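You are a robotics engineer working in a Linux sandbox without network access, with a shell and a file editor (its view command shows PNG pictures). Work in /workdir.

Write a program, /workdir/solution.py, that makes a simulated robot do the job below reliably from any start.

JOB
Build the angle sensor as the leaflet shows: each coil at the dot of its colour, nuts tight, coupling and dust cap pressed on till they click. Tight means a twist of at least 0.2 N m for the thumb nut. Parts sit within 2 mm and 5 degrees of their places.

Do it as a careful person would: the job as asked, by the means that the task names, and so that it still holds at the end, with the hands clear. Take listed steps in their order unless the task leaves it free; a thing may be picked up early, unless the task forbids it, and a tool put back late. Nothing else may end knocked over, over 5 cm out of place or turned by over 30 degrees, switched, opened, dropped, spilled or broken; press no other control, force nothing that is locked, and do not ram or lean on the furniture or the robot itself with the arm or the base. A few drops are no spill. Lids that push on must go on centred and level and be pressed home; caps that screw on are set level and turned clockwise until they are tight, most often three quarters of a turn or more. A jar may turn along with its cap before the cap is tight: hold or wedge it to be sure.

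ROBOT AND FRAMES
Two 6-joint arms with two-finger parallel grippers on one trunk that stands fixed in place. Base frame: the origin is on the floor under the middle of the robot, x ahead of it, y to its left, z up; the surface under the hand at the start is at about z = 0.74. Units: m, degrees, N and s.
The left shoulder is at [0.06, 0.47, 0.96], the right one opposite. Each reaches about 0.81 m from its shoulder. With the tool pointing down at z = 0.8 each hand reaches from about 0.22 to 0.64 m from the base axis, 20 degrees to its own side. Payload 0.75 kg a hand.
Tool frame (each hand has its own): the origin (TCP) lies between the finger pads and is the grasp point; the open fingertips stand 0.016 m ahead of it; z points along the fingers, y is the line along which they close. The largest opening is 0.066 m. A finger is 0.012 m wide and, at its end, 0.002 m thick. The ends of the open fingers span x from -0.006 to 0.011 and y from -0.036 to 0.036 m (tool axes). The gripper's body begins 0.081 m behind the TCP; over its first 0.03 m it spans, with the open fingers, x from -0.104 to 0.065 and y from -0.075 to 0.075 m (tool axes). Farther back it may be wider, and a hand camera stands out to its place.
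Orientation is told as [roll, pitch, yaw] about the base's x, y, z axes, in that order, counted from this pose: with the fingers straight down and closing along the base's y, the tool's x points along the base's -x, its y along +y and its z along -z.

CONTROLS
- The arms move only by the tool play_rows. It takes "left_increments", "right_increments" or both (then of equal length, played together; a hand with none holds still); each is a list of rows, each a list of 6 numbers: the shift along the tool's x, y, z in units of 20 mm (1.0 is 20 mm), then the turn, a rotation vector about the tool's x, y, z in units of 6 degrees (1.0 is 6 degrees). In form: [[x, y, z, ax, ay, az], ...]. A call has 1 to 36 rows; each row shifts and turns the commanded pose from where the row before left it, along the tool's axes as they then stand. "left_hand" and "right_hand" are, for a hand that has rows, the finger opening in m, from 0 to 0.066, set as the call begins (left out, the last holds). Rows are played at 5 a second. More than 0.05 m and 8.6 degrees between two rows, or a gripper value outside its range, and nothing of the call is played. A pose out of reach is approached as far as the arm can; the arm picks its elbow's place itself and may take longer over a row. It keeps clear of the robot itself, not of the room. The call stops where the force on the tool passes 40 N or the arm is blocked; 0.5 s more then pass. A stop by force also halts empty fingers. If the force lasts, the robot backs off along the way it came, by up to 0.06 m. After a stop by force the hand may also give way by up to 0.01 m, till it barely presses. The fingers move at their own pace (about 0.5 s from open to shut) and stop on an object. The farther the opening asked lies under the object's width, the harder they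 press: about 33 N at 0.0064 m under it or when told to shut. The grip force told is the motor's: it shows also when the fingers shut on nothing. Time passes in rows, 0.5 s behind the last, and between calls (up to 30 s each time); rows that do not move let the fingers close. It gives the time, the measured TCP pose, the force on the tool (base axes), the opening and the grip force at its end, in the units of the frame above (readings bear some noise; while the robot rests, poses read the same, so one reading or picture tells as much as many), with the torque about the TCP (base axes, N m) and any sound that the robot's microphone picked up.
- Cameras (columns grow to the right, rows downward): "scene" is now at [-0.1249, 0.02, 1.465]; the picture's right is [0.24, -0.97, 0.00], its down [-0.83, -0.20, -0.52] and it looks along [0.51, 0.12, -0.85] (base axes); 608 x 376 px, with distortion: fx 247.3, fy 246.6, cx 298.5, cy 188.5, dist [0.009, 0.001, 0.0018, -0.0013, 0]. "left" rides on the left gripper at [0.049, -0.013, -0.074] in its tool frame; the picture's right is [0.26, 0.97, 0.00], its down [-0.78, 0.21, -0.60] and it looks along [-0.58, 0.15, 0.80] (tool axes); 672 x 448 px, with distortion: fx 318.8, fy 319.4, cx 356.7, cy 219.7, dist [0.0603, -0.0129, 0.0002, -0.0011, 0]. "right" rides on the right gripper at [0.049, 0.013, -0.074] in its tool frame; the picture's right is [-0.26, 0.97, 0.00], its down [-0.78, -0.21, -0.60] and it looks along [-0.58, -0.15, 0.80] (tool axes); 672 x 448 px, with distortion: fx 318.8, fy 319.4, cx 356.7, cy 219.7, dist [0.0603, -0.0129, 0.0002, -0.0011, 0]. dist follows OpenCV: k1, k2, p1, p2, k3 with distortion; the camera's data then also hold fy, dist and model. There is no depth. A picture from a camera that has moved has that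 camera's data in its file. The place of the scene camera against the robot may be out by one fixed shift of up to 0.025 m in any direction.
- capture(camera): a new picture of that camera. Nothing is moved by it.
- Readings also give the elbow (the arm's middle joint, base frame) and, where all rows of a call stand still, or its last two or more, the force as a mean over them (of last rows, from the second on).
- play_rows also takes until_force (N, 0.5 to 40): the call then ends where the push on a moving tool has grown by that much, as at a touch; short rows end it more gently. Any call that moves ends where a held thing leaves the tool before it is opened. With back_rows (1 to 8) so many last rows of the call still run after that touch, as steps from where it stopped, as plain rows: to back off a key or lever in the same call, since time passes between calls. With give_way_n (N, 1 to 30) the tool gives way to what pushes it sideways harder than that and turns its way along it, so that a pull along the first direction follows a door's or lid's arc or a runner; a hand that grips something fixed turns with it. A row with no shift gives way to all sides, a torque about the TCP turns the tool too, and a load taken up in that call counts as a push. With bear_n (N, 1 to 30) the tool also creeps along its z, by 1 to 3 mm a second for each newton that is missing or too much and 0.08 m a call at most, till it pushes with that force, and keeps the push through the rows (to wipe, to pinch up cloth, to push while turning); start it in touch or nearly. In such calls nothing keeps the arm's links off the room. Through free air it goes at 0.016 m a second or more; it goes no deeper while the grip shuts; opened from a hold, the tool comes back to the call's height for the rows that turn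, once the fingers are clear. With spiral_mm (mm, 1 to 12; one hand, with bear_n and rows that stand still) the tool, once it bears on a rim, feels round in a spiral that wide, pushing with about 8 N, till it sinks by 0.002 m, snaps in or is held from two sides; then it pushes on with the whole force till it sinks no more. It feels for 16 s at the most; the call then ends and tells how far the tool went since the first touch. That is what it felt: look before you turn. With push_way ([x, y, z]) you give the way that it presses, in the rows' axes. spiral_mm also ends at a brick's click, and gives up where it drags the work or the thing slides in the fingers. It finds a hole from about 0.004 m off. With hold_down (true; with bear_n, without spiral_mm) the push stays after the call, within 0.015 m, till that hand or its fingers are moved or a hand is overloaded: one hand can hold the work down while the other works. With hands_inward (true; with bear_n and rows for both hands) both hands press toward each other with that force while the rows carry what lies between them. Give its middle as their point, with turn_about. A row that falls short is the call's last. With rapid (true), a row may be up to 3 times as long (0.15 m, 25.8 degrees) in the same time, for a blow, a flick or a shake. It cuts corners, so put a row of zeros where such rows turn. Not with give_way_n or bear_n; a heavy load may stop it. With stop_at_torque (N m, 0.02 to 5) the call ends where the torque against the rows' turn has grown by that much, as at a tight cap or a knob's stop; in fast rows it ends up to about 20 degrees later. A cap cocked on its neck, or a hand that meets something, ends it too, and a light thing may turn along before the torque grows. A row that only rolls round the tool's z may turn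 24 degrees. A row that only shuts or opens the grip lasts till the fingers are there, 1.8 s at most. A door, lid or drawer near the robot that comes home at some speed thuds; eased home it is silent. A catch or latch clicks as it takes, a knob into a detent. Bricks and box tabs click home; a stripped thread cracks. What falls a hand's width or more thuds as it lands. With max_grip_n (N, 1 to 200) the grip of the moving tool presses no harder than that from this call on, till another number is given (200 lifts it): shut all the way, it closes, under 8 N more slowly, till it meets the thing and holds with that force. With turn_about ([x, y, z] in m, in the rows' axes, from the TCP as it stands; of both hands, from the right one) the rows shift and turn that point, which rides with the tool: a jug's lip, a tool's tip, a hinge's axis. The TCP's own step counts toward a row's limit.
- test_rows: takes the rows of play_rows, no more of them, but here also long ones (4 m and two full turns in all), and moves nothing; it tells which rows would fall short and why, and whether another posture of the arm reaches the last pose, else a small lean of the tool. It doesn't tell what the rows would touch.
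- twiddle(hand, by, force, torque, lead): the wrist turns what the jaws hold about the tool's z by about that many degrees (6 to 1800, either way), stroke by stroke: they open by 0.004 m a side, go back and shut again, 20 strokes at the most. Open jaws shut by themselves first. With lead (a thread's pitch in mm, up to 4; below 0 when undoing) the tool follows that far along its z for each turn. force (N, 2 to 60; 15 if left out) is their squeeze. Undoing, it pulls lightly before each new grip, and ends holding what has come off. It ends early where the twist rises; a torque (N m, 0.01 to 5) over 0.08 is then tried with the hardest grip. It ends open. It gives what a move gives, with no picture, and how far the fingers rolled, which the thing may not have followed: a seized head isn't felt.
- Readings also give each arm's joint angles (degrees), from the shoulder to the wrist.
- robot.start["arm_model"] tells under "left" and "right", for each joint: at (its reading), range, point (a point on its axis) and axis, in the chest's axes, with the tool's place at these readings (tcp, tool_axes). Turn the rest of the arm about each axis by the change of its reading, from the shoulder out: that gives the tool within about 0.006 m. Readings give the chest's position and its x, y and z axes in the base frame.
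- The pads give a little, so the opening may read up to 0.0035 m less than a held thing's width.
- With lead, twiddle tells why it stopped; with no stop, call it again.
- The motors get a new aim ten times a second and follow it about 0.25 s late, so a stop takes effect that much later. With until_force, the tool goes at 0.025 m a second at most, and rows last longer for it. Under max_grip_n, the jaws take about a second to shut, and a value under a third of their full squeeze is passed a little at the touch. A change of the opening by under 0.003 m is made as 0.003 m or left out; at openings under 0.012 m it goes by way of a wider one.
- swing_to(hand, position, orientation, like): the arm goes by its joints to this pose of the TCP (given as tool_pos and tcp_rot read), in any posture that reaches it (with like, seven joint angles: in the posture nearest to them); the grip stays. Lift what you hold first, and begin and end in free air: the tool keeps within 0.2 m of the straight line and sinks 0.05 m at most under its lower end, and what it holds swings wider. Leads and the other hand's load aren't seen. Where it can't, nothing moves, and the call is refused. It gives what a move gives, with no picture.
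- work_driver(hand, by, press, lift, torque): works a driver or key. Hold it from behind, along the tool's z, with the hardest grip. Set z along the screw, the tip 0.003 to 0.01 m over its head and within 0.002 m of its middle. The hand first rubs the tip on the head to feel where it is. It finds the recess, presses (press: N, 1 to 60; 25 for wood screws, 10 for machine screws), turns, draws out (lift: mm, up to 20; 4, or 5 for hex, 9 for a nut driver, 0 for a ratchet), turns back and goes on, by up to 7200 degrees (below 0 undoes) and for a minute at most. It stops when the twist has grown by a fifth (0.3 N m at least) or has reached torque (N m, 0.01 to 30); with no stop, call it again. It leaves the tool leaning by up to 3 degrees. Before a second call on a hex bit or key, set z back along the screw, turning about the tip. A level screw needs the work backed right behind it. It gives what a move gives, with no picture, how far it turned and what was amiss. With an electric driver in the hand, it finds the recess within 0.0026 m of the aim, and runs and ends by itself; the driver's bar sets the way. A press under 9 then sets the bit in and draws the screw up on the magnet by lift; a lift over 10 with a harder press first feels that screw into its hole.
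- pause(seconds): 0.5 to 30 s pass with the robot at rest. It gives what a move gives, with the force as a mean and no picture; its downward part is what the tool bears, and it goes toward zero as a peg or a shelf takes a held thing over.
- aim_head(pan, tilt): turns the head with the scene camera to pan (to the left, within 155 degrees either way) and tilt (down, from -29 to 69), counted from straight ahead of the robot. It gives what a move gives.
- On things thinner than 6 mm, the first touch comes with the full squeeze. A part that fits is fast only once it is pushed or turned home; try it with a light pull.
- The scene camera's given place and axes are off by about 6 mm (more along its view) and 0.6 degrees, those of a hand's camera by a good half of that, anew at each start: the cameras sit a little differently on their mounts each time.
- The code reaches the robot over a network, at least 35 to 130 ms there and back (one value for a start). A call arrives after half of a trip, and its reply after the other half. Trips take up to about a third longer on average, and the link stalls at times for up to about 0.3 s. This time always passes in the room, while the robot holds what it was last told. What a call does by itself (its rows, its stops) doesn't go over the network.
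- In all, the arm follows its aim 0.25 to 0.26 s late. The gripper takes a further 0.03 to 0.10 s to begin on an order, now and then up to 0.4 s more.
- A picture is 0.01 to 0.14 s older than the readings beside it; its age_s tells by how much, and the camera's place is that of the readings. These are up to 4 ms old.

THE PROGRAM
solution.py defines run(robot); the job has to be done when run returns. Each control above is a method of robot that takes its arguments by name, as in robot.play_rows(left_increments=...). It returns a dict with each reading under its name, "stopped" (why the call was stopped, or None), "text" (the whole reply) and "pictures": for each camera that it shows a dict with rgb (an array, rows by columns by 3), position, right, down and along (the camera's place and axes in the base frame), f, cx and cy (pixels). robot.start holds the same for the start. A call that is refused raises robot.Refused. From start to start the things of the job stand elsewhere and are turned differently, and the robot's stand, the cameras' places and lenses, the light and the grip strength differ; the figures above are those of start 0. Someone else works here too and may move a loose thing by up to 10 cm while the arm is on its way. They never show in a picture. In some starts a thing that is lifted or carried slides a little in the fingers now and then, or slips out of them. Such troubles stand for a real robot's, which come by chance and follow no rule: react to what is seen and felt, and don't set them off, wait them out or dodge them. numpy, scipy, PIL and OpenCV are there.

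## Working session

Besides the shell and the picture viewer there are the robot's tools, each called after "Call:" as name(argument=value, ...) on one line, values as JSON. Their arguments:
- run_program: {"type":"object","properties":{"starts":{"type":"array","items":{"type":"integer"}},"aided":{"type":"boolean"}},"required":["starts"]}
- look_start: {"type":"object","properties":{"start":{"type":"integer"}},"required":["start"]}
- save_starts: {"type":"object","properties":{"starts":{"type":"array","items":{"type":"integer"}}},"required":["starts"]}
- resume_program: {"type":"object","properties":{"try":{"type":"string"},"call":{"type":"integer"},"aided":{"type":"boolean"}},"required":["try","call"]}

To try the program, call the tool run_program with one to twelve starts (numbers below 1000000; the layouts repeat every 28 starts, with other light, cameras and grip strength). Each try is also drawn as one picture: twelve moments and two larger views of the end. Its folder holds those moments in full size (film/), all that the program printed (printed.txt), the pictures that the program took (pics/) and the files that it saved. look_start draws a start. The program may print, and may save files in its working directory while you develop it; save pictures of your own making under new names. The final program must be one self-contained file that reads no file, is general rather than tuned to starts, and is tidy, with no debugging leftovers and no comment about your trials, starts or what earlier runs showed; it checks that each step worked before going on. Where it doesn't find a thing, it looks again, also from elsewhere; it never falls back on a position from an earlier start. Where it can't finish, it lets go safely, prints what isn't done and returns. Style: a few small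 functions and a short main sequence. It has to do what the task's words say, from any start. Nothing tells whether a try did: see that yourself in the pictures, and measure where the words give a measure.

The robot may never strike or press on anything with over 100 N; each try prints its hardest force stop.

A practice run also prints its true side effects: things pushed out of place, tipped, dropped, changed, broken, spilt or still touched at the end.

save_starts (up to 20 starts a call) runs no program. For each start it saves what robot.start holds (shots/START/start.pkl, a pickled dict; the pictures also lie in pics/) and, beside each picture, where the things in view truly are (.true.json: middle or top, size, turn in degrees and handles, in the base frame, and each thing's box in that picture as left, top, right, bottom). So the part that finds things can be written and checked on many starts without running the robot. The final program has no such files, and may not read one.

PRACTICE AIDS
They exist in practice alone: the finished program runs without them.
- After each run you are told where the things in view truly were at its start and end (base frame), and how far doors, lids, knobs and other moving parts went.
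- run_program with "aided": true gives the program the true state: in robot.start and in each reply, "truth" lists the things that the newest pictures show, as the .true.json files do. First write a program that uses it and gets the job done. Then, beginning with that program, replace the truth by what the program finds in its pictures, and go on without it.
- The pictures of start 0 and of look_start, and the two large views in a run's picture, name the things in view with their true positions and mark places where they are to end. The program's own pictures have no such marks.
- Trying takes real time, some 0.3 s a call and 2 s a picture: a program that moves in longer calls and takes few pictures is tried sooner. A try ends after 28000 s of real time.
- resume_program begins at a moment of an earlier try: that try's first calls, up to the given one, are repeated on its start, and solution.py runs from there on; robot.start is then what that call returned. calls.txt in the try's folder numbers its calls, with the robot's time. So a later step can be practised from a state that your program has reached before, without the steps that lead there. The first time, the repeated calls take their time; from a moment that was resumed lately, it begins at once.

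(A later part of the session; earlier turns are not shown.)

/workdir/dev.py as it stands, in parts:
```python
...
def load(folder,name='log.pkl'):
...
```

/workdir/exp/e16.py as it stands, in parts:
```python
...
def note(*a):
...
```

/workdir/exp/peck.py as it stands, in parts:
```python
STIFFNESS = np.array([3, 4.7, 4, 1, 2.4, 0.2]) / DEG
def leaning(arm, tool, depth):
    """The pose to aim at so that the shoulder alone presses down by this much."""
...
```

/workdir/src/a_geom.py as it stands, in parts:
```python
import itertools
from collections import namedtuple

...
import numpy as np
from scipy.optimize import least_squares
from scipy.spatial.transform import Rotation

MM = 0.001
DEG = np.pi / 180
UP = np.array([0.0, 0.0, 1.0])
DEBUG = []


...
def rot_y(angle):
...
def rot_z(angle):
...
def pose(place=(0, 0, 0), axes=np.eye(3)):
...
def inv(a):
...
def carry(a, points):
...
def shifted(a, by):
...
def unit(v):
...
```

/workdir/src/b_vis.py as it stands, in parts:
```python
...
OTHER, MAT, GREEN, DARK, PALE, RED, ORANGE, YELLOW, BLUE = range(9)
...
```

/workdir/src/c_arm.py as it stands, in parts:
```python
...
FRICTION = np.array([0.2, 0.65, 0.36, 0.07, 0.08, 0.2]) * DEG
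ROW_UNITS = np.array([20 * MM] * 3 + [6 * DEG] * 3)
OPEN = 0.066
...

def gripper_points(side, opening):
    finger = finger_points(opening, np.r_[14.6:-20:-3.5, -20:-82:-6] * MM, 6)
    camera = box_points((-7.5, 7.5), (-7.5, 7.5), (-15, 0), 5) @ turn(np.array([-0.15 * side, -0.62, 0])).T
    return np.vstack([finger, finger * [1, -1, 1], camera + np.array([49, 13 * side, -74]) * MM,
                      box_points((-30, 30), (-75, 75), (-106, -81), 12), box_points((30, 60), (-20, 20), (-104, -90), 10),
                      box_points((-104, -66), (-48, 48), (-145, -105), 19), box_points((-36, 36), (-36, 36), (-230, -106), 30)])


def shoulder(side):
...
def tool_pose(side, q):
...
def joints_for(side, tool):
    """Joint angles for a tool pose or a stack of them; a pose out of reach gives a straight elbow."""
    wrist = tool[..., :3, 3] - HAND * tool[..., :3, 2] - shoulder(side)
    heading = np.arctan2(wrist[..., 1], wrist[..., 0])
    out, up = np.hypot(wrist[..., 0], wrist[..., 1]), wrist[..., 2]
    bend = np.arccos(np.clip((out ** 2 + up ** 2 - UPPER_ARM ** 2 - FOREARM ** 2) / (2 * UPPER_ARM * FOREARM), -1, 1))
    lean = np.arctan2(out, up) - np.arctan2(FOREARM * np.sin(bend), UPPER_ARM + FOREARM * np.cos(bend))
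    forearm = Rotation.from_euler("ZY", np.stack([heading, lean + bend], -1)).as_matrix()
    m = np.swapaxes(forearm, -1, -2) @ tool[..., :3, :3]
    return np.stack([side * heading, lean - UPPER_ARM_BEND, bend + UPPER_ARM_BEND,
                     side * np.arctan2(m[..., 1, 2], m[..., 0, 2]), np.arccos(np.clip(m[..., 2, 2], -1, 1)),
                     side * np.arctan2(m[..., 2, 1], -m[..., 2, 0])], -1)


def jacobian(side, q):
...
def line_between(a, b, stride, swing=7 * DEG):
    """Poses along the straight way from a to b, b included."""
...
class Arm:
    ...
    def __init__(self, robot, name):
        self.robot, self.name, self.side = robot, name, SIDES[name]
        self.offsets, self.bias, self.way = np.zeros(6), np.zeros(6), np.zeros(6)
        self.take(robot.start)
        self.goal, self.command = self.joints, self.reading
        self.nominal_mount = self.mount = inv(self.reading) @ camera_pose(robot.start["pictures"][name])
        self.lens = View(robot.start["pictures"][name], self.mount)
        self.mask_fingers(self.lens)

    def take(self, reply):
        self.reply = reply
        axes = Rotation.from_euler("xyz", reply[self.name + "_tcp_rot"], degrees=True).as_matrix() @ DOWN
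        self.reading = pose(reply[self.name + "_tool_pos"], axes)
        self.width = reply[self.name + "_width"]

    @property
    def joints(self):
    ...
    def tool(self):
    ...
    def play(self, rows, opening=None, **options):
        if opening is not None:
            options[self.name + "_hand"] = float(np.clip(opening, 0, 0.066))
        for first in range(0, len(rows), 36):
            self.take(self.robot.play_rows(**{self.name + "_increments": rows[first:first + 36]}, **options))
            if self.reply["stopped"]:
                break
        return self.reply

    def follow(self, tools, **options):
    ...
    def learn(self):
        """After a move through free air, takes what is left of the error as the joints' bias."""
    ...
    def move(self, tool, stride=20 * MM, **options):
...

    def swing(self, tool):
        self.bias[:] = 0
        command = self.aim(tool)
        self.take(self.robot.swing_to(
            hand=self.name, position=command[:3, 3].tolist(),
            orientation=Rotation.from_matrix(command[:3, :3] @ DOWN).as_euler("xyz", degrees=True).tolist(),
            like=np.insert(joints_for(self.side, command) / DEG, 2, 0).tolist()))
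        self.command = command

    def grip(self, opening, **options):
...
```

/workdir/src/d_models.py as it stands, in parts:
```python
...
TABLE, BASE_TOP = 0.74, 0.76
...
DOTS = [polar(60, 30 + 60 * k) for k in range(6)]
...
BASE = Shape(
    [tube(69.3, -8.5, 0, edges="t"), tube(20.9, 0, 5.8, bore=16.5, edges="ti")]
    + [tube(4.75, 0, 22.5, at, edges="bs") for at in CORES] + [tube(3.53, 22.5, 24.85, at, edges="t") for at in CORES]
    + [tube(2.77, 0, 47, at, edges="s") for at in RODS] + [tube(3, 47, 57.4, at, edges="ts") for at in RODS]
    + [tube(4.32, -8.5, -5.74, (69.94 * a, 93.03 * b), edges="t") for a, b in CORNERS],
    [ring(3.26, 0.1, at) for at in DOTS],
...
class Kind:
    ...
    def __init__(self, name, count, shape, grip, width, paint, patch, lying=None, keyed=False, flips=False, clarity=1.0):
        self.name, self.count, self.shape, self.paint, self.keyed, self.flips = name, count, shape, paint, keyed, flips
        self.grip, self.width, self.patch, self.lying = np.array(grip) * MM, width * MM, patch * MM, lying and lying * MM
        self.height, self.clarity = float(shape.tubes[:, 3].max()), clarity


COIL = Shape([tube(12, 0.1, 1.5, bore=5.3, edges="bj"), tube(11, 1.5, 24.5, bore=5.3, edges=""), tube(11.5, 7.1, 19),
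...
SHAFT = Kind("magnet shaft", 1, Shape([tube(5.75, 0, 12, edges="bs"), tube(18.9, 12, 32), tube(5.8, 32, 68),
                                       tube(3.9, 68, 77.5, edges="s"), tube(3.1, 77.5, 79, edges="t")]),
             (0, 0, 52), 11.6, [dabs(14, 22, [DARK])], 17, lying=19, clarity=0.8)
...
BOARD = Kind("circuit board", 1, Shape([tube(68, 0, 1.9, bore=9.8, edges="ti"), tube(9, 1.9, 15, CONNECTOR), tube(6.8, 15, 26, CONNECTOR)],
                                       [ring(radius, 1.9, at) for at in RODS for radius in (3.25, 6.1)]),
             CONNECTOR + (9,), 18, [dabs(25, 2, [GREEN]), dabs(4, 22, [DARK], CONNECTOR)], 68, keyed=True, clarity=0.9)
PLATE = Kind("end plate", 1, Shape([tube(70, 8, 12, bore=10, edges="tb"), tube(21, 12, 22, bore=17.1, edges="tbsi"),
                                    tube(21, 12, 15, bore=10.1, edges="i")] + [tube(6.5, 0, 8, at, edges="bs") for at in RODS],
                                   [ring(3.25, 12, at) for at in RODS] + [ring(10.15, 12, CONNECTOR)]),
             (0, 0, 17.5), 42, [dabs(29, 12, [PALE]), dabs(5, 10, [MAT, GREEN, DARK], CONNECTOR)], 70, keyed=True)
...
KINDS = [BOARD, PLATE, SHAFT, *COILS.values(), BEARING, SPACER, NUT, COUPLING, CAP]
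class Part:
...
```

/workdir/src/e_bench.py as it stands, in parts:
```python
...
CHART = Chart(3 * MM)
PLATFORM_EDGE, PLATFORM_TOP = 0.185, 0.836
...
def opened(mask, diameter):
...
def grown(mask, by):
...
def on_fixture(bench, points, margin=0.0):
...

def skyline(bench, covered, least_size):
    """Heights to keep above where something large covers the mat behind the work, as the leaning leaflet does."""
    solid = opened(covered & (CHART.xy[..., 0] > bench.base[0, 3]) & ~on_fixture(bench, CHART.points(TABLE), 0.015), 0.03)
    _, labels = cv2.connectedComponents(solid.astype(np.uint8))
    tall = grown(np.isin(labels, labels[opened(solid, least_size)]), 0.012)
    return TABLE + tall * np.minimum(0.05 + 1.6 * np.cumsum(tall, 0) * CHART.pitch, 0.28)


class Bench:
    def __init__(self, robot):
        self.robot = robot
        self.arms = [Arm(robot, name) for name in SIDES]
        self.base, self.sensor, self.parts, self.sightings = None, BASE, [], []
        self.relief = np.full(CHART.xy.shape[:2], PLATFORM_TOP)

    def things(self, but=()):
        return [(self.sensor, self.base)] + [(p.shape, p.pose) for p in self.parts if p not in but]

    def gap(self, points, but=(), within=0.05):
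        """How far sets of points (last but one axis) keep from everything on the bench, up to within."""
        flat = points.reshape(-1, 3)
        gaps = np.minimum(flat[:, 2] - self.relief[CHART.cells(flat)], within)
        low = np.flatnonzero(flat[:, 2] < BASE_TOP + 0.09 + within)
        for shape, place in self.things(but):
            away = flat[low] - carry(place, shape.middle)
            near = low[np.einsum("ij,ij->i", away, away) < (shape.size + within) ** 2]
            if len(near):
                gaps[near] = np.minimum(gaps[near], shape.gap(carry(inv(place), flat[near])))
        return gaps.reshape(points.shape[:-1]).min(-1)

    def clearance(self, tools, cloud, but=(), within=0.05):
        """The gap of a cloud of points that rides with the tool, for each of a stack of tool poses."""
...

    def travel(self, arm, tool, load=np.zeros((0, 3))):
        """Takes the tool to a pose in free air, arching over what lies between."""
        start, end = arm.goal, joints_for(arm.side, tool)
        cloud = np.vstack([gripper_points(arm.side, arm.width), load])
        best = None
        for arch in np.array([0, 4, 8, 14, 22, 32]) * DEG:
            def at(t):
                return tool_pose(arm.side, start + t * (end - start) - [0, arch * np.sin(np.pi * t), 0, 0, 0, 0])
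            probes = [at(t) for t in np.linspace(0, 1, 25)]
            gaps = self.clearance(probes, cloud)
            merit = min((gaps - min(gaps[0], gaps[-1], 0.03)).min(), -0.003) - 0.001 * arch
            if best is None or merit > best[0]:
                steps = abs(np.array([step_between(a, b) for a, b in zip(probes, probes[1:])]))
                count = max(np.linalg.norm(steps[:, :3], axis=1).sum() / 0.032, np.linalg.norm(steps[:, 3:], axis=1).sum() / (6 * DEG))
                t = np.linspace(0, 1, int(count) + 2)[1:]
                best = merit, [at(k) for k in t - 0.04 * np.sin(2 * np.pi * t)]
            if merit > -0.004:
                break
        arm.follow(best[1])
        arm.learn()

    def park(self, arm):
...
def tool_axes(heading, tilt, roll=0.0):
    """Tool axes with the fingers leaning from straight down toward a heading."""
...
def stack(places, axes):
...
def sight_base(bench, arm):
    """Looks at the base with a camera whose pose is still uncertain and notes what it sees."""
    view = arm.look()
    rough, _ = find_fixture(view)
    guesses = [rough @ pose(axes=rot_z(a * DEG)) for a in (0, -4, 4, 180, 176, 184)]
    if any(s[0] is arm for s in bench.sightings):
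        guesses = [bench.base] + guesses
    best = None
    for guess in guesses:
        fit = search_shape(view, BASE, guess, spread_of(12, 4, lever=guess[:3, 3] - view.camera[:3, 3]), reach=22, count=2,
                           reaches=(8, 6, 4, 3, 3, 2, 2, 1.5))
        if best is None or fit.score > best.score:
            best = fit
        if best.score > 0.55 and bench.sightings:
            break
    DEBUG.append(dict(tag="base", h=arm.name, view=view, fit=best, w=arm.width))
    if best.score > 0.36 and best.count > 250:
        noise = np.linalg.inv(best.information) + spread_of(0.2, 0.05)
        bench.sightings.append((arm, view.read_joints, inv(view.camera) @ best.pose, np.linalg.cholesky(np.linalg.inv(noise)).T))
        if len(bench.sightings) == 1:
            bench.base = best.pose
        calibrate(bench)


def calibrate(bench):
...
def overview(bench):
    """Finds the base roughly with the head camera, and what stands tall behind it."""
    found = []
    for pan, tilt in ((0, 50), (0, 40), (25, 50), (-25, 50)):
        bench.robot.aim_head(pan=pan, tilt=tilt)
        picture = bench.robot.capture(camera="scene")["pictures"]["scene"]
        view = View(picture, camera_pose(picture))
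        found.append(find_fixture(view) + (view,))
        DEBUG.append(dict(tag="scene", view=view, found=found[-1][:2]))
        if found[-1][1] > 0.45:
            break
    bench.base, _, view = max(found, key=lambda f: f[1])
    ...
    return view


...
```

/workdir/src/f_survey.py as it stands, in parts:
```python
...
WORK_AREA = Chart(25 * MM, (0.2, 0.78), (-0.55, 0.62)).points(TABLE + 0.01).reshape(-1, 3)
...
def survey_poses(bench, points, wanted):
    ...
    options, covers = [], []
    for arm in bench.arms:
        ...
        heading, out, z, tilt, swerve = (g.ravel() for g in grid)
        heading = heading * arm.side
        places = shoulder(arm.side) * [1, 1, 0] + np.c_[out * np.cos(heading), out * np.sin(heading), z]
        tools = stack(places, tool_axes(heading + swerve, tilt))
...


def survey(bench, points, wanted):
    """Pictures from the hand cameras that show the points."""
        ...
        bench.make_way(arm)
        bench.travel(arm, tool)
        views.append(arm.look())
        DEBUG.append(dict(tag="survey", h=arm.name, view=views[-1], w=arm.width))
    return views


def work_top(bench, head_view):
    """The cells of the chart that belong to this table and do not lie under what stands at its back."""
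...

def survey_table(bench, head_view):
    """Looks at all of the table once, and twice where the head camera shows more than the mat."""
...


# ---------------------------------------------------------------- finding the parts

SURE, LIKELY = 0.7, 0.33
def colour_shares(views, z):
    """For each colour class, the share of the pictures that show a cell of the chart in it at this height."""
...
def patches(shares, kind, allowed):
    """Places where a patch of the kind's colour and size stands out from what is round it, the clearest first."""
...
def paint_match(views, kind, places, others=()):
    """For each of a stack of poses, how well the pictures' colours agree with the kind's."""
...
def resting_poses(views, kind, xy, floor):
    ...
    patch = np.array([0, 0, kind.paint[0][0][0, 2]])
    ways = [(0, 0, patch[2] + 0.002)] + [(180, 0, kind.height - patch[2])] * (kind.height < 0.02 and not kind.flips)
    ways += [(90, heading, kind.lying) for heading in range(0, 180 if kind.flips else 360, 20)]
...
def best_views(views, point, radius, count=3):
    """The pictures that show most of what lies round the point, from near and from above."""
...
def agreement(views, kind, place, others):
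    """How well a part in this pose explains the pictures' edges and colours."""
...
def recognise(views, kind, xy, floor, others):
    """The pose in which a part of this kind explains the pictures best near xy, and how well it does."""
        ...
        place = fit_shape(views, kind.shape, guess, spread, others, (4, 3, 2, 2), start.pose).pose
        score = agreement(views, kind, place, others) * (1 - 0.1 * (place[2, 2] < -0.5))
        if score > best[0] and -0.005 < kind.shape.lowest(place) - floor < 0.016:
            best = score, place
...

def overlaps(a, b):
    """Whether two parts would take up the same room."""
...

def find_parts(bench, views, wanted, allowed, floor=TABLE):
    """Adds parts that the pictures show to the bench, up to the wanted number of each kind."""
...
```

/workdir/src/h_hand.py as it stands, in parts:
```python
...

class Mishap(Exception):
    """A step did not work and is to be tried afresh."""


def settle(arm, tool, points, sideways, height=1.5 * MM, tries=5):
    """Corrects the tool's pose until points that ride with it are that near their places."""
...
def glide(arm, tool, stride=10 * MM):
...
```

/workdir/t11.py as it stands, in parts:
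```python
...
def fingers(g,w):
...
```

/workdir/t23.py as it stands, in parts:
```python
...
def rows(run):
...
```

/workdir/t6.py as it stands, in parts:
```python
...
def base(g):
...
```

```bash
cd /workdir && python - <<'E'
import pickle,glob
from dev import *
seen=set()
for f in sorted(glob.glob('runs/0[123]*_start0/log.pkl')):
    try: D=pickle.load(open(f,'rb'))
    except Exception as e: continue
    for c in D.get('calls',[]) if isinstance(D,dict) else []:
        r=c['reply']
        if r.get('stopped') and r['stopped'][:25] not in seen:
            seen.add(r['stopped'][:25]);print(f,c['name'],repr(r['stopped']),[k for k in r if not k.startswith(('left','right'))]);print(r['text'][:400])
print(c['reply']['text'])
E
```

```text
runs/013_start0/log.pkl play_rows 'stopped in row 3 (right hand): the force on the tool passed its limit at 40 N (the readings are from after the stop); the commanded pose is now the measured one' ['stopped', 'text', 'clock', 'chest position', 'chest axes', 'head pan, tilt', 'stops so far', 'stopped in row 3 (right hand)']
clock: 40.8
left_tool_pos: [0.28, 0.4602, 1.0222]
left_tcp_rot: [-0.2, -0.6, -0.9]
left_ft_force: [-0.8, 0.1, -0.8]
left_wrist_torque: [0.07, 0.0, -0.04]
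left_width: 0.066
left_gripper_force: 0.0
left_joint angles: [2.4, -26.4, 0.0, 122.7, 0.1, 83.1, 1.5]
left_elbow: [-0.02, 0.4729, 1.2552]
right_tool_pos: [0.4179, -0.0, 0.7898]
right_tcp_rot: [2.6, 1.3, -106.1]
right_ft_force: [1.3, 1.3, 4.2]
rig
runs/021_start0/log.pkl play_rows 'stopped in row 5 (left hand): the held thing left the tool; the commanded pose is now the measured one' ['stopped', 'text', 'clock', 'chest position', 'chest axes', 'head pan, tilt', 'stopped in row 5 (left hand)', 'truth']
clock: 241.4
left_tool_pos: [0.4229, 0.0034, 0.8376]
left_tcp_rot: [-0.5, -2.1, 110.0]
left_ft_force: [-8.8, 10.6, 0.7]
left_wrist_torque: [-0.03, -0.1, 0.03]
left_width: 0.0
left_gripper_force: 0.0
left_joint angles: [52.5, 65.3, 0.0, 23.5, -1.1, 92.9, 162.5]
left_elbow: [0.2411, 0.2341, 1.0309]
right_tool_pos: [0.2851, -0.465, 1.0285]
right_tcp_rot: [-2.9, -1.2, 6.0]
right_ft_force: [-0.9, -1.6,
taken
```

```bash
cd /workdir && cp -r src src_old1 && cat > src/g_plan.py <<'E'


# ---------------------------------------------------------------- choosing grasps

TILTS = np.r_[-165:-60:15, -60:60:5, 60:181:15] * DEG
HEADINGS = np.arange(0, 360, 7.5) * DEG
SLACK, LIFT = 4 * MM, 0.05
REGRASP, AWKWARD = 2.5, 12.0
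ANCHORS = [(0.28, 0), (0.38, 0)] + [(x, way * y) for way in (1, -1) for x, y in ((0.33, 0.14), (0.33, 0.33), (0.47, 0.25))]
Move = namedtuple("Move", "part arm hold place")


def backed(tools, distance):
    """The tool drawn back half along its fingers and half upward."""
    out = np.array(tools)
    out[..., :3, 3] += distance * unit(UP - out[..., :3, 2])
    return out


def lifted(tools, height):
    out = np.array(tools)
    out[..., 2, 3] += height
    return out


@functools.cache
def holds(kind):
    """Tool poses in the part's frame, by tilt and heading, and which of them keep the hand off the rest of the part."""
    tilt, heading = (g.ravel() for g in np.meshgrid(TILTS, HEADINGS, indexing="ij"))
    axes = tool_axes(heading, tilt)
    lean = np.clip(tilt / (40 * DEG), -1, 1) * (abs(tilt) < 61 * DEG) * (not kind.long)
    pinch = np.c_[4 + 2 * lean, 0 * lean, 12.8 - 0.5 * abs(lean)] * MM
    tools = stack(kind.grip - (axes @ pinch[..., None])[..., 0], axes).reshape(len(TILTS), -1, 4, 4)
    cloud = gripper_points(1, kind.width + 2 * SLACK)
    return tools, np.array([kind.shape.gap(carry(tool, cloud)).min() > MM for tool in tools[:, 0]])


def gap_cost(gap):
    return np.exp(np.minimum((2 - gap / MM) / 1.5, 6))


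def reach_costs(arm, tools, lift, weight):
    """How awkward tool poses are for the joints, and how far they lean."""
    costs = np.full(tools.shape[:-2], np.inf)
    steep = tools[..., 2, 2] < -0.49
    if steep.any():
        some = tools[steep]
        room = np.min([arm.room(way) for way in (lifted(some, -2 * MM), backed(some, 0.05), lifted(some, lift))], 0)
        costs[steep] = np.where(room > 0, np.exp(-abs(room) / (2.5 * DEG)) + weight * (1 + some[:, 2, 2]), np.inf)
    return costs


def crowding(bench, arm, part, tools, lift):
    """How near the open hand comes to other things in these poses, on its way there and lifted from there."""
    near, wide = (gripper_points(arm.side, opening) for opening in (part.kind.width + 2 * SLACK, OPEN))
    ways = [(tools, near), (backed(tools, 0.02), near[::2]), (backed(tools, 0.05), wide[::3]),
            (lifted(tools, lift / 2), near[::3]), (lifted(tools, lift), near[::5])]
    return gap_cost(np.min([bench.clearance(way, cloud, [part], 0.01) for way, cloud in ways], 0))


def hand_costs(bench, arm, part, tools, lift):
    costs = reach_costs(arm, tools, lift, 3)
    good = np.isfinite(costs)
    if good.any():
        costs[good] += crowding(bench, arm, part, tools[good], lift)
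    return costs


class Station:
    """A pose in which a part is taken up or put down, and what each hold of each arm costs there.
    At first only the table is allowed for. The hand must be able to swing round the part by arc."""

    def __init__(self, bench, part, place, lift=LIFT, weight=3, arc=0.0):
        options, free = holds(part.kind)
        self.part, self.place, self.lift, self.arc, self.tools = part, place, lift, arc, place @ options
        self.reach = np.array([reach_costs(arm, self.tools, lift, weight) for arm in bench.arms])
        self.reach[:, ~free] = np.inf
        good = np.isfinite(self.reach).any(0)
        cloud = gripper_points(1, part.kind.width + 2 * SLACK)
        self.costs, self.checked = self.reach.copy(), [False, False]
        self.costs[:, good] += gap_cost((self.tools[good, 2, :3] @ cloud.T).min(1, initial=1) + self.tools[good, 2, 3] - TABLE)
        self.sum_up()

    def check(self, bench, index):
        good = self.costs[index] < AWKWARD
        if good.any():
            self.costs[index][good] = self.reach[index][good] + crowding(bench, bench.arms[index], self.part, self.tools[good], self.lift)
        self.checked[index] = True
        self.sum_up()

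    def sum_up(self):
        """A round part can be put down with any heading, so that only the tilt of a hold counts for it."""
        costs = maximum_filter1d(np.where(self.costs < AWKWARD, self.costs, 1e3), 1 + int(self.arc / HEADINGS[1]), mode="wrap")
        costs = costs + 0.3 * (TILTS < 0)[:, None]
        self.summary = (costs if self.part.kind.keyed else costs.min(2, keepdims=True)).astype(np.float32)


def stances(part):
    """The poses that the part may be taken to have."""
    over = part.pose @ pose([0, 0, part.kind.height], rot_y(np.pi))
    return [place for place in [part.pose] + [over] * part.kind.flips if place[2, 2] > -0.5 or not part.kind.flips]


def free_spots(bench, part):
    """Places on the bare mat with room for the part and the fingers."""
    free = bench.bare & bench.top
    for other in bench.parts:
        if other is not part:
            free &= ~footprint(other, 0.004)
    room = cv2.distanceTransform(free.astype(np.uint8), cv2.DIST_L2, 5) * CHART.pitch
    spots = []
    for anchor in ANCHORS:
        merit = np.minimum(room, part.shape.size + 0.025) - 0.12 * np.linalg.norm(CHART.xy - anchor, axis=-1)
        cell = np.unravel_index(np.where(room > part.shape.size + 0.004, merit, -1).argmax(), room.shape)
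        if room[cell] > part.shape.size + 0.004 and all(np.linalg.norm(CHART.xy[cell] - spot) > 0.03 for spot in spots):
            spots.append(CHART.xy[cell])
    return spots


def rests(bench, part, lying):
    """Poses in which the part can be set down on the mat: upright, and on its side if asked for."""
    kind, yaws = part.kind, np.arange(0, 360, 30) * DEG
    ways = [pose(axes=rot_z(yaw)) for yaw in (yaws if kind.keyed else yaws[:1])]
    if lying and not kind.keyed:
        ways += [pose(kind.lying * UP, rot_z(yaw) @ rot_y(np.pi / 2)) @ pose(-kind.shape.middle) for yaw in yaws]
    return [shifted(way, np.r_[spot, TABLE]) for spot in free_spots(bench, part) for way in ways]


def easiest_route(bench, goal, starts, between, regrasp):
    """The cost of the easiest way from any start to the goal, and its first move."""
    stations = [goal] + starts + between
    while True:
        costs = np.array([station.summary.ravel() for station in stations])
        links = np.array([(costs + row).min(1) for row in costs]) + regrasp
        links[1:1 + len(starts)] = 1e4
        total, onward = dijkstra(links, indices=0, return_predecessors=True)
        path = [1 + np.argmin(total[1:1 + len(starts)])]
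        if total[path[0]] > 500:
            return np.inf, None
        while path[-1]:
            path.append(onward[path[-1]])
        legs = [(stations[a], stations[b], np.unravel_index((costs[a] + costs[b]).argmin(), goal.summary.shape))
                for a, b in zip(path, path[1:])]
        unchecked = [(station, way[0]) for a, b, way in legs for station in (a, b) if not station.checked[way[0]]]
        if not unchecked:
            break
        unchecked[0][0].check(bench, unchecked[0][1])
    start, end, (arm, tilt, heading) = legs[0]
    if not start.part.kind.keyed:
        heading = start.costs[arm, tilt].argmin()
    hold = inv(start.part.pose) @ start.tools[tilt, heading]
    note("route", start.part.kind.name, len(legs), bench.arms[arm].name, total[path[0]] - regrasp, TILTS[tilt] / DEG, start.costs[arm, tilt, heading], end.summary[arm, tilt].min())
    return total[path[0]] - regrasp, (start, arm, hold, None if end is goal else end.place)


def plan(bench, parts, goal, regrasp):
    """The next move that brings one of these parts nearer the goal; its place is None if it leads to the goal."""
    starts = [Station(bench, part, place, bench.headroom(part.pose)) for part in parts for place in stances(part)]
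    cost, first = easiest_route(bench, goal, starts, [], regrasp)
    if cost > regrasp + 1:
        lying = any(start.place[2, 2] < 0.7 for start in starts)
        between = [Station(bench, parts[0], place) for place in rests(bench, parts[0], lying)]
        cost, first = easiest_route(bench, goal, starts, between, regrasp)
    if first is None:
        return None
    start, arm, hold, place = first
    hold, start.part.pose = inv(start.place) @ start.part.pose @ hold, start.place
    return Move(start.part, bench.arms[arm], hold, place)


def turns_about(bench, grip, place, lift):
    """The place turned about the part's axis in even steps, and what it costs to bring the held part to each."""
    yaws = np.arange(0, 360, 360 if grip.part.kind.keyed else 4) * DEG
    places = np.array([place @ pose(axes=rot_z(yaw)) for yaw in yaws])
    return places, hand_costs(bench, grip.arm, grip.part, places @ grip.hold, lift)
E
python - <<'E'
s=open('/workdir/src/g_plan.py').read()
s=s.replace('''    hold = inv(start.part.pose) @ start.tools[tilt, heading]
''','')
s=s.replace('''(start, arm, hold, None if end is goal else end.place)''','''(start, arm, inv(start.place) @ start.tools[tilt, heading], None if end is goal else end.place)''')
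s=s.replace('''    hold, start.part.pose = inv(start.place) @ start.part.pose @ hold, start.place
''','''    start.part.pose = start.place
''')
open('/workdir/src/g_plan.py','w').write(s)

s=open('/workdir/src/a_geom.py').read()
s=s.replace('import itertools\n','import functools\n').replace('from scipy.optimize import least_squares\n','from scipy.ndimage import maximum_filter1d\nfrom scipy.optimize import least_squares\nfrom scipy.sparse.csgraph import dijkstra\n')
s=s.replace('DEBUG = []\n','''

class Mishap(Exception):
    """A step did not work and is to be tried afresh."""
''')
open('/workdir/src/a_geom.py','w').write(s)

s=open('/workdir/src/c_arm.py').read()
s=s.replace('def gripper_points(','@functools.lru_cache(64)\ndef gripper_points(')
s=s.replace('''    forearm = Rotation.from_euler("ZY", np.stack([heading, lean + bend], -1)).as_matrix()
    m = np.swapaxes(forearm, -1, -2) @ tool[..., :3, :3]
''','''    ch, sh, cp, sp = np.cos(heading), np.sin(heading), np.cos(lean + bend), np.sin(lean + bend)
    forearm = np.stack([ch * cp, sh * cp, -sp, -sh, ch, 0 * ch, ch * sp, sh * sp, cp], -1).reshape(heading.shape + (3, 3))
    m = forearm @ tool[..., :3, :3]
''')
s=s.replace('''ROW_UNITS =''','''STIFFNESS = np.array([3, 4.7, 4, 1, 2.4, 0.2]) / DEG
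ROW_UNITS =''')
s=s.replace('''        self.width = reply[self.name + "_width"]
''','''        self.width = reply[self.name + "_width"]
        self.heard += reply.get("heard") or ""
''')
s=s.replace('''        self.take(robot.start)
''','''        self.heard = ""
        self.take(robot.start)
''')
s=s.replace('''        self.reply = reply
''','')
s=s.replace('''        if opening is not None:
            options[self.name + "_hand"] = float(np.clip(opening, 0, 0.066))
        for first in range(0, len(rows), 36):
            self.take(self.robot.play_rows(**{self.name + "_increments": rows[first:first + 36]}, **options))
            if self.reply["stopped"]:
                break
        return self.reply
''','''        """Plays the rows and returns why they stopped short, if they did; losing a part is a mishap."""
        if opening is not None:
            options[self.name + "_hand"] = float(np.clip(opening, 0, OPEN))
        for first in range(0, len(rows), 36):
            reply = self.robot.play_rows(**{self.name + "_increments": rows[first:first + 36]}, **options)
            self.take(reply)
            if reply["stopped"]:
                note("STOP", reply["stopped"][:110])
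                self.goal, self.command = self.joints, self.reading
                if "left the tool" in reply["stopped"]:
                    raise Mishap("the part slipped out of the fingers")
                return reply["stopped"]
        return None
''')
s=s.replace('''    def swing(self, tool):''','''    def glide(self, tools, **options):
        """Follows poses that lie in free air."""
        if self.follow(tools, **options):
            raise Mishap("the arm met something on its way")
        self.learn()

    def go(self, tool, stride=10 * MM, **options):
        self.glide(line_between(tool_pose(self.side, self.goal), tool, stride), **options)

    def settle(self, tool, points, sideways, height, tries=3):
        """Corrects the tool's pose till points that ride with it are that near their places."""
        for _ in range(tries):
            miss = carry(self.tool, points) - carry(tool, points)
            if np.linalg.norm(miss[:, :2], axis=1).max() < sideways and abs(miss[:, 2].mean()) < height:
                break
            self.go(tool)

    def relax(self):
        """Stops pressing on whatever the tool touches."""
        here = self.tool
        self.goal, self.way = self.joints, np.zeros(6)
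        self.follow([here] * 2)

    def leaning(self, tool, depth):
        """The pose to aim at so that the shoulder alone presses down by this much."""
        q = joints_for(self.side, tool)
        return tool_pose(self.side, q + np.eye(6)[1] * depth / np.linalg.norm(tool[:2, 3] - shoulder(self.side)[:2]))

    def pressing(self, tool, point, force):
        """The pose to aim at so that a point that rides with the tool presses straight down with this force."""
        q = joints_for(self.side, tool)
        load = np.r_[-force * UP, np.cross(tool[:3, :3] @ point, -force * UP)]
        return tool_pose(self.side, q + jacobian(self.side, q).T @ load / STIFFNESS)

    def swing(self, tool):''')
open('/workdir/src/c_arm.py','w').write(s)

s=open('/workdir/src/d_models.py').read()
s=s.replace('''float(shape.tubes[:, 3].max()), clarity
''','''float(shape.tubes[:, 3].max()), clarity
        self.long = not keyed and self.height > 2 * self.lying
''')
open('/workdir/src/d_models.py','w').write(s)

s=open('/workdir/src/e_bench.py').read()
s=s.replace('''        self.base, self.sensor, self.parts, self.sightings = None, BASE, [], []
        self.relief = np.full(CHART.xy.shape[:2], PLATFORM_TOP)

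    def things(self, but=()):
        return [(self.sensor, self.base)] + [(p.shape, p.pose) for p in self.parts if p not in but]
''','''        self.base, self.sensor, self.sightings, self.dots = None, BASE, [], np.zeros((len(DOTS), BLUE + 1))
        self.parts, self.fitted, self.doubted, self.grip, self.shaft = [], [], [], None, None
        self.relief = np.full(CHART.xy.shape[:2], PLATFORM_TOP)
        self.top = self.bare = self.mat = self.dark = None
        self.chance = np.random.default_rng(0)

    def things(self, but=()):
        """Shapes and poses of the sensor as far as it is built, of its shaft while that leans, and of the loose parts."""
        return [(self.sensor, self.base)] + [(p.shape, p.pose) for p in [self.shaft] + self.parts if p and p not in but]

    def headroom(self, place):
        """How far to lift a part from this pose before it can be carried off."""
        top = BASE_TOP + (0.08 if SHAFT in self.fitted else 0.058)
        return top + 0.012 - place[2, 3] if on_fixture(self, place[:3, 3]) else 0.05
''')
s=s.replace('''        low = np.flatnonzero(flat[:, 2] < BASE_TOP + 0.09 + within)
        for shape, place in self.things(but):
            away = flat[low] - carry(place, shape.middle)
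            near = low[np.einsum("ij,ij->i", away, away) < (shape.size + within) ** 2]
            if len(near):
                gaps[near] = np.minimum(gaps[near], shape.gap(carry(inv(place), flat[near])))
''','''        low = np.flatnonzero(flat[:, 2] < BASE_TOP + 0.09 + within)
        some = flat[low]
        least, most = some.min(0, initial=9) - within, some.max(0, initial=-9) + within
        for shape, place in self.things(but):
            middle = carry(place, shape.middle)
            if ((middle + shape.size > least) & (middle - shape.size < most)).all():
                near = low[np.einsum("ij,ij->i", some - middle, some - middle) < (shape.size + within) ** 2]
                gaps[near] = np.minimum(gaps[near], shape.gap(carry(inv(place), flat[near])))
''')
s=s.replace('''    def travel(self, arm, tool, load=np.zeros((0, 3))):
        """Takes the tool to a pose in free air, arching over what lies between."""
        start, end = arm.goal, joints_for(arm.side, tool)
        cloud = np.vstack([gripper_points(arm.side, arm.width), load])
''','''    def travel(self, arm, tool, **options):
        """Takes the tool to a pose in free air, arching over what lies between."""
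        start, end = arm.goal, joints_for(arm.side, tool)
        cloud = gripper_points(arm.side, options.get("opening", arm.width))[::2]
        if self.grip and self.grip.arm is arm:
            cloud = np.vstack([cloud, self.grip.on_tool(self.grip.part.shape.points[::3])])
''')
s=s.replace('''        arm.follow(best[1])
        arm.learn()
''','''        arm.glide(best[1], **options)
''')
s=s.replace('''        if len(bench.sightings) == 1:
            bench.base = best.pose
''','''        if len(bench.sightings) == 1:
            bench.base = best.pose
        colours = view.colours(carry(best.pose, np.c_[DOTS, np.zeros(len(DOTS))] * MM))
        bench.dots += colours[:, None] == np.arange(BLUE + 1)
''')
s=s.replace('DEBUG.append(dict(tag="base", h=arm.name, view=view, fit=best, w=arm.width))','log("base", view, arm, fit=best)')
s=s.replace('DEBUG.append(dict(tag="scene", view=view, found=found[-1][:2]))','log("scene", view, None, found=found[-1][:2])')
s=s.replace('''def skyline(''','''def footprint(part, margin):
    """The cells of the chart that a part covers."""
    near = np.linalg.norm(CHART.xy - part.middle[:2], axis=-1) < part.shape.size + margin
    if part.kind.long:
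        near[near] = part.shape.gap(carry(inv(part.pose), CHART.points(part.middle[2])[near])) < margin
        near |= np.linalg.norm(CHART.xy - carry(part.pose, part.kind.paint[0][0].mean(0))[:2], axis=-1) < part.kind.patch + margin
    return near


def skyline(''')
open('/workdir/src/e_bench.py','w').write(s)

s=open('/workdir/src/f_survey.py').read()
s=s.replace('DEBUG.append(dict(tag="survey", h=arm.name, view=views[-1], w=arm.width))','log("survey", views[-1], arm)')
s=s.replace('''        heading = heading * arm.side
''','''        heading, out = heading * arm.side + bench.chance.uniform(-5, 5) * DEG, out + bench.chance.uniform(-0.02, 0.02)
''')
s=s.replace("bench.travel(arm, tool)\n","bench.travel(arm, tool, opening=OPEN)\n")
a=s.index('def survey_table');b=s.index('# ---------------------------------------------------------------- finding the parts')
s=s[:a]+s[b:]
s=s.replace('''        score = agreement(views, kind, place, others) * (1 - 0.1 * (place[2, 2] < -0.5))
''','''        score = agreement(views, kind, place, others) * (1 if kind.long or place[2, 2] > 0.8 else 0.8)
''')
s=s.replace("(kind.height < 0.02 and not kind.flips)","(not kind.long and not kind.flips)")
a=s.index('def find_parts')
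s=s[:a]+'''def missing(bench):
    """How many parts of each kind are neither fitted nor known to lie somewhere."""
    known = bench.fitted + [part.kind for part in bench.parts]
    return {kind: kind.count - known.count(kind) for kind in KINDS if kind.count > known.count(kind)}


def find_parts(bench, views, allowed, floor):
    """Adds the missing parts that the pictures show on a surface at this height to the bench."""
    low, high, found = colour_shares(views, floor + 0.012), colour_shares(views, floor + 0.023), []
    for kind, count in missing(bench).items():
        for xy in patches(high if kind is SHAFT else low, kind, allowed)[:count + 14]:
            sure = [part for score, part in found if score > SURE]
            if sum(part.kind is kind for part in sure) >= count:
                break
            others = bench.things() + [(part.shape, part.pose) for part in sure]
            if all(shape.gap(carry(inv(place), [np.r_[xy, floor + 0.01]]))[0] > 0 for shape, place in others):
                score, place = recognise(views, kind, xy, floor, others)
                doubted = any(other is kind and np.linalg.norm(xy - spot[:2]) < 0.02 for other, spot in bench.doubted)
                if score > (SURE if doubted else LIKELY):
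                    found.append((score, Part(kind, place)))
    for score, part in sorted(found, key=lambda f: -f[0]):
        if part.kind in missing(bench) and not overlaps(part, bench):
            bench.parts.append(part)
            note_part(part, score)


def chart_table(bench, views):
    """Heights of the mat, of the dark holders on it and of what stands behind them; and where the mat is bare."""
    shares = colour_shares(views, TABLE + 0.002)
    seen = shares.sum(0) > 0.5
    bench.mat, bench.dark = np.where(seen, shares[MAT] > 0.25, bench.mat), np.where(seen, shares[DARK] > 0.4, bench.dark)
    under = np.any([footprint(part, 0.005 if part.kind.keyed else 0.002) for part in bench.parts] + [seen & False], 0)
    holders = opened(~bench.mat & bench.dark & ~under, 0.007)
    bench.relief = np.maximum(skyline(bench, ~bench.mat & ~grown(holders | under, 0.004), 0.06), TABLE + 0.008 * holders)
    bench.relief[on_fixture(bench, CHART.points(TABLE), 0.002)] = BASE_TOP - 0.008
    bench.relief[CHART.xy[..., 0] < PLATFORM_EDGE] = PLATFORM_TOP
    keyed = np.any([footprint(part, 0.008) for part in bench.parts if part.kind.keyed] + [seen & False], 0)
    bench.bare = (bench.relief == TABLE) & (bench.mat | under & ~grown(holders, 0.01)) & ~keyed


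def floors(bench):
    """The surfaces on which a part may lie: their cells and heights."""
    points = CHART.points(TABLE)
    fixture, deck = on_fixture(bench, points), np.linalg.norm(CHART.xy - bench.base[:2, 3], axis=-1) < 0.069
    deck_height = 0.052 if PLATE in bench.fitted else 0.04 if BOARD in bench.fitted else 0.0
    return [(bench.top & ~fixture, TABLE), (fixture & ~deck, BASE_TOP - 0.008), (deck, BASE_TOP + deck_height)]


def search(bench, around=None, radius=0.13):
    """Looks for the missing parts, round a point or all over the table; more often where the mat is covered."""
    cells = CHART.cells(WORK_AREA)
    keep = bench.top[cells]
    if around is not None:
        keep &= np.linalg.norm(WORK_AREA[:, :2] - around[:2], axis=1) < radius
    views = survey(bench, WORK_AREA[keep], (1 + (around is not None) + grown(~bench.mat, 0.015)[cells])[keep].clip(1, 2))
    for part in list(bench.parts):
        showing = best_views(views, part.middle, part.kind.patch + 0.004)
        if showing and paint_match(showing, part.kind, part.pose[None])[0] < 0.3:
            bench.parts.remove(part)
    for allowed, floor in floors(bench)[:3 if bench.fitted or bench.doubted else 2]:
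        if missing(bench):
            find_parts(bench, views, allowed, floor)
    chart_table(bench, views)


def first_search(bench, head_view):
    bench.top = work_top(bench, head_view)
    bench.mat = head_view.colours(CHART.points(TABLE)) == MAT
    bench.dark = np.zeros_like(bench.mat)
    search(bench)
'''
a=s.index('def overlaps');b=s.index('def missing')
s=s[:a]+'''def overlaps(part, bench):
    """Whether a part would take up the same room as the sensor or another part."""
    def inside(one, shape, place):
        return shape.gap(carry(inv(place) @ one.pose, one.kind.paint[0][0])).min() < 1.5 * MM
    return any(inside(part, *thing) for thing in bench.things()) or any(inside(p, part.shape, part.pose) for p in bench.parts)


'''+s[b:]
open('/workdir/src/f_survey.py','w').write(s)
E
```

```text
(no output)
```

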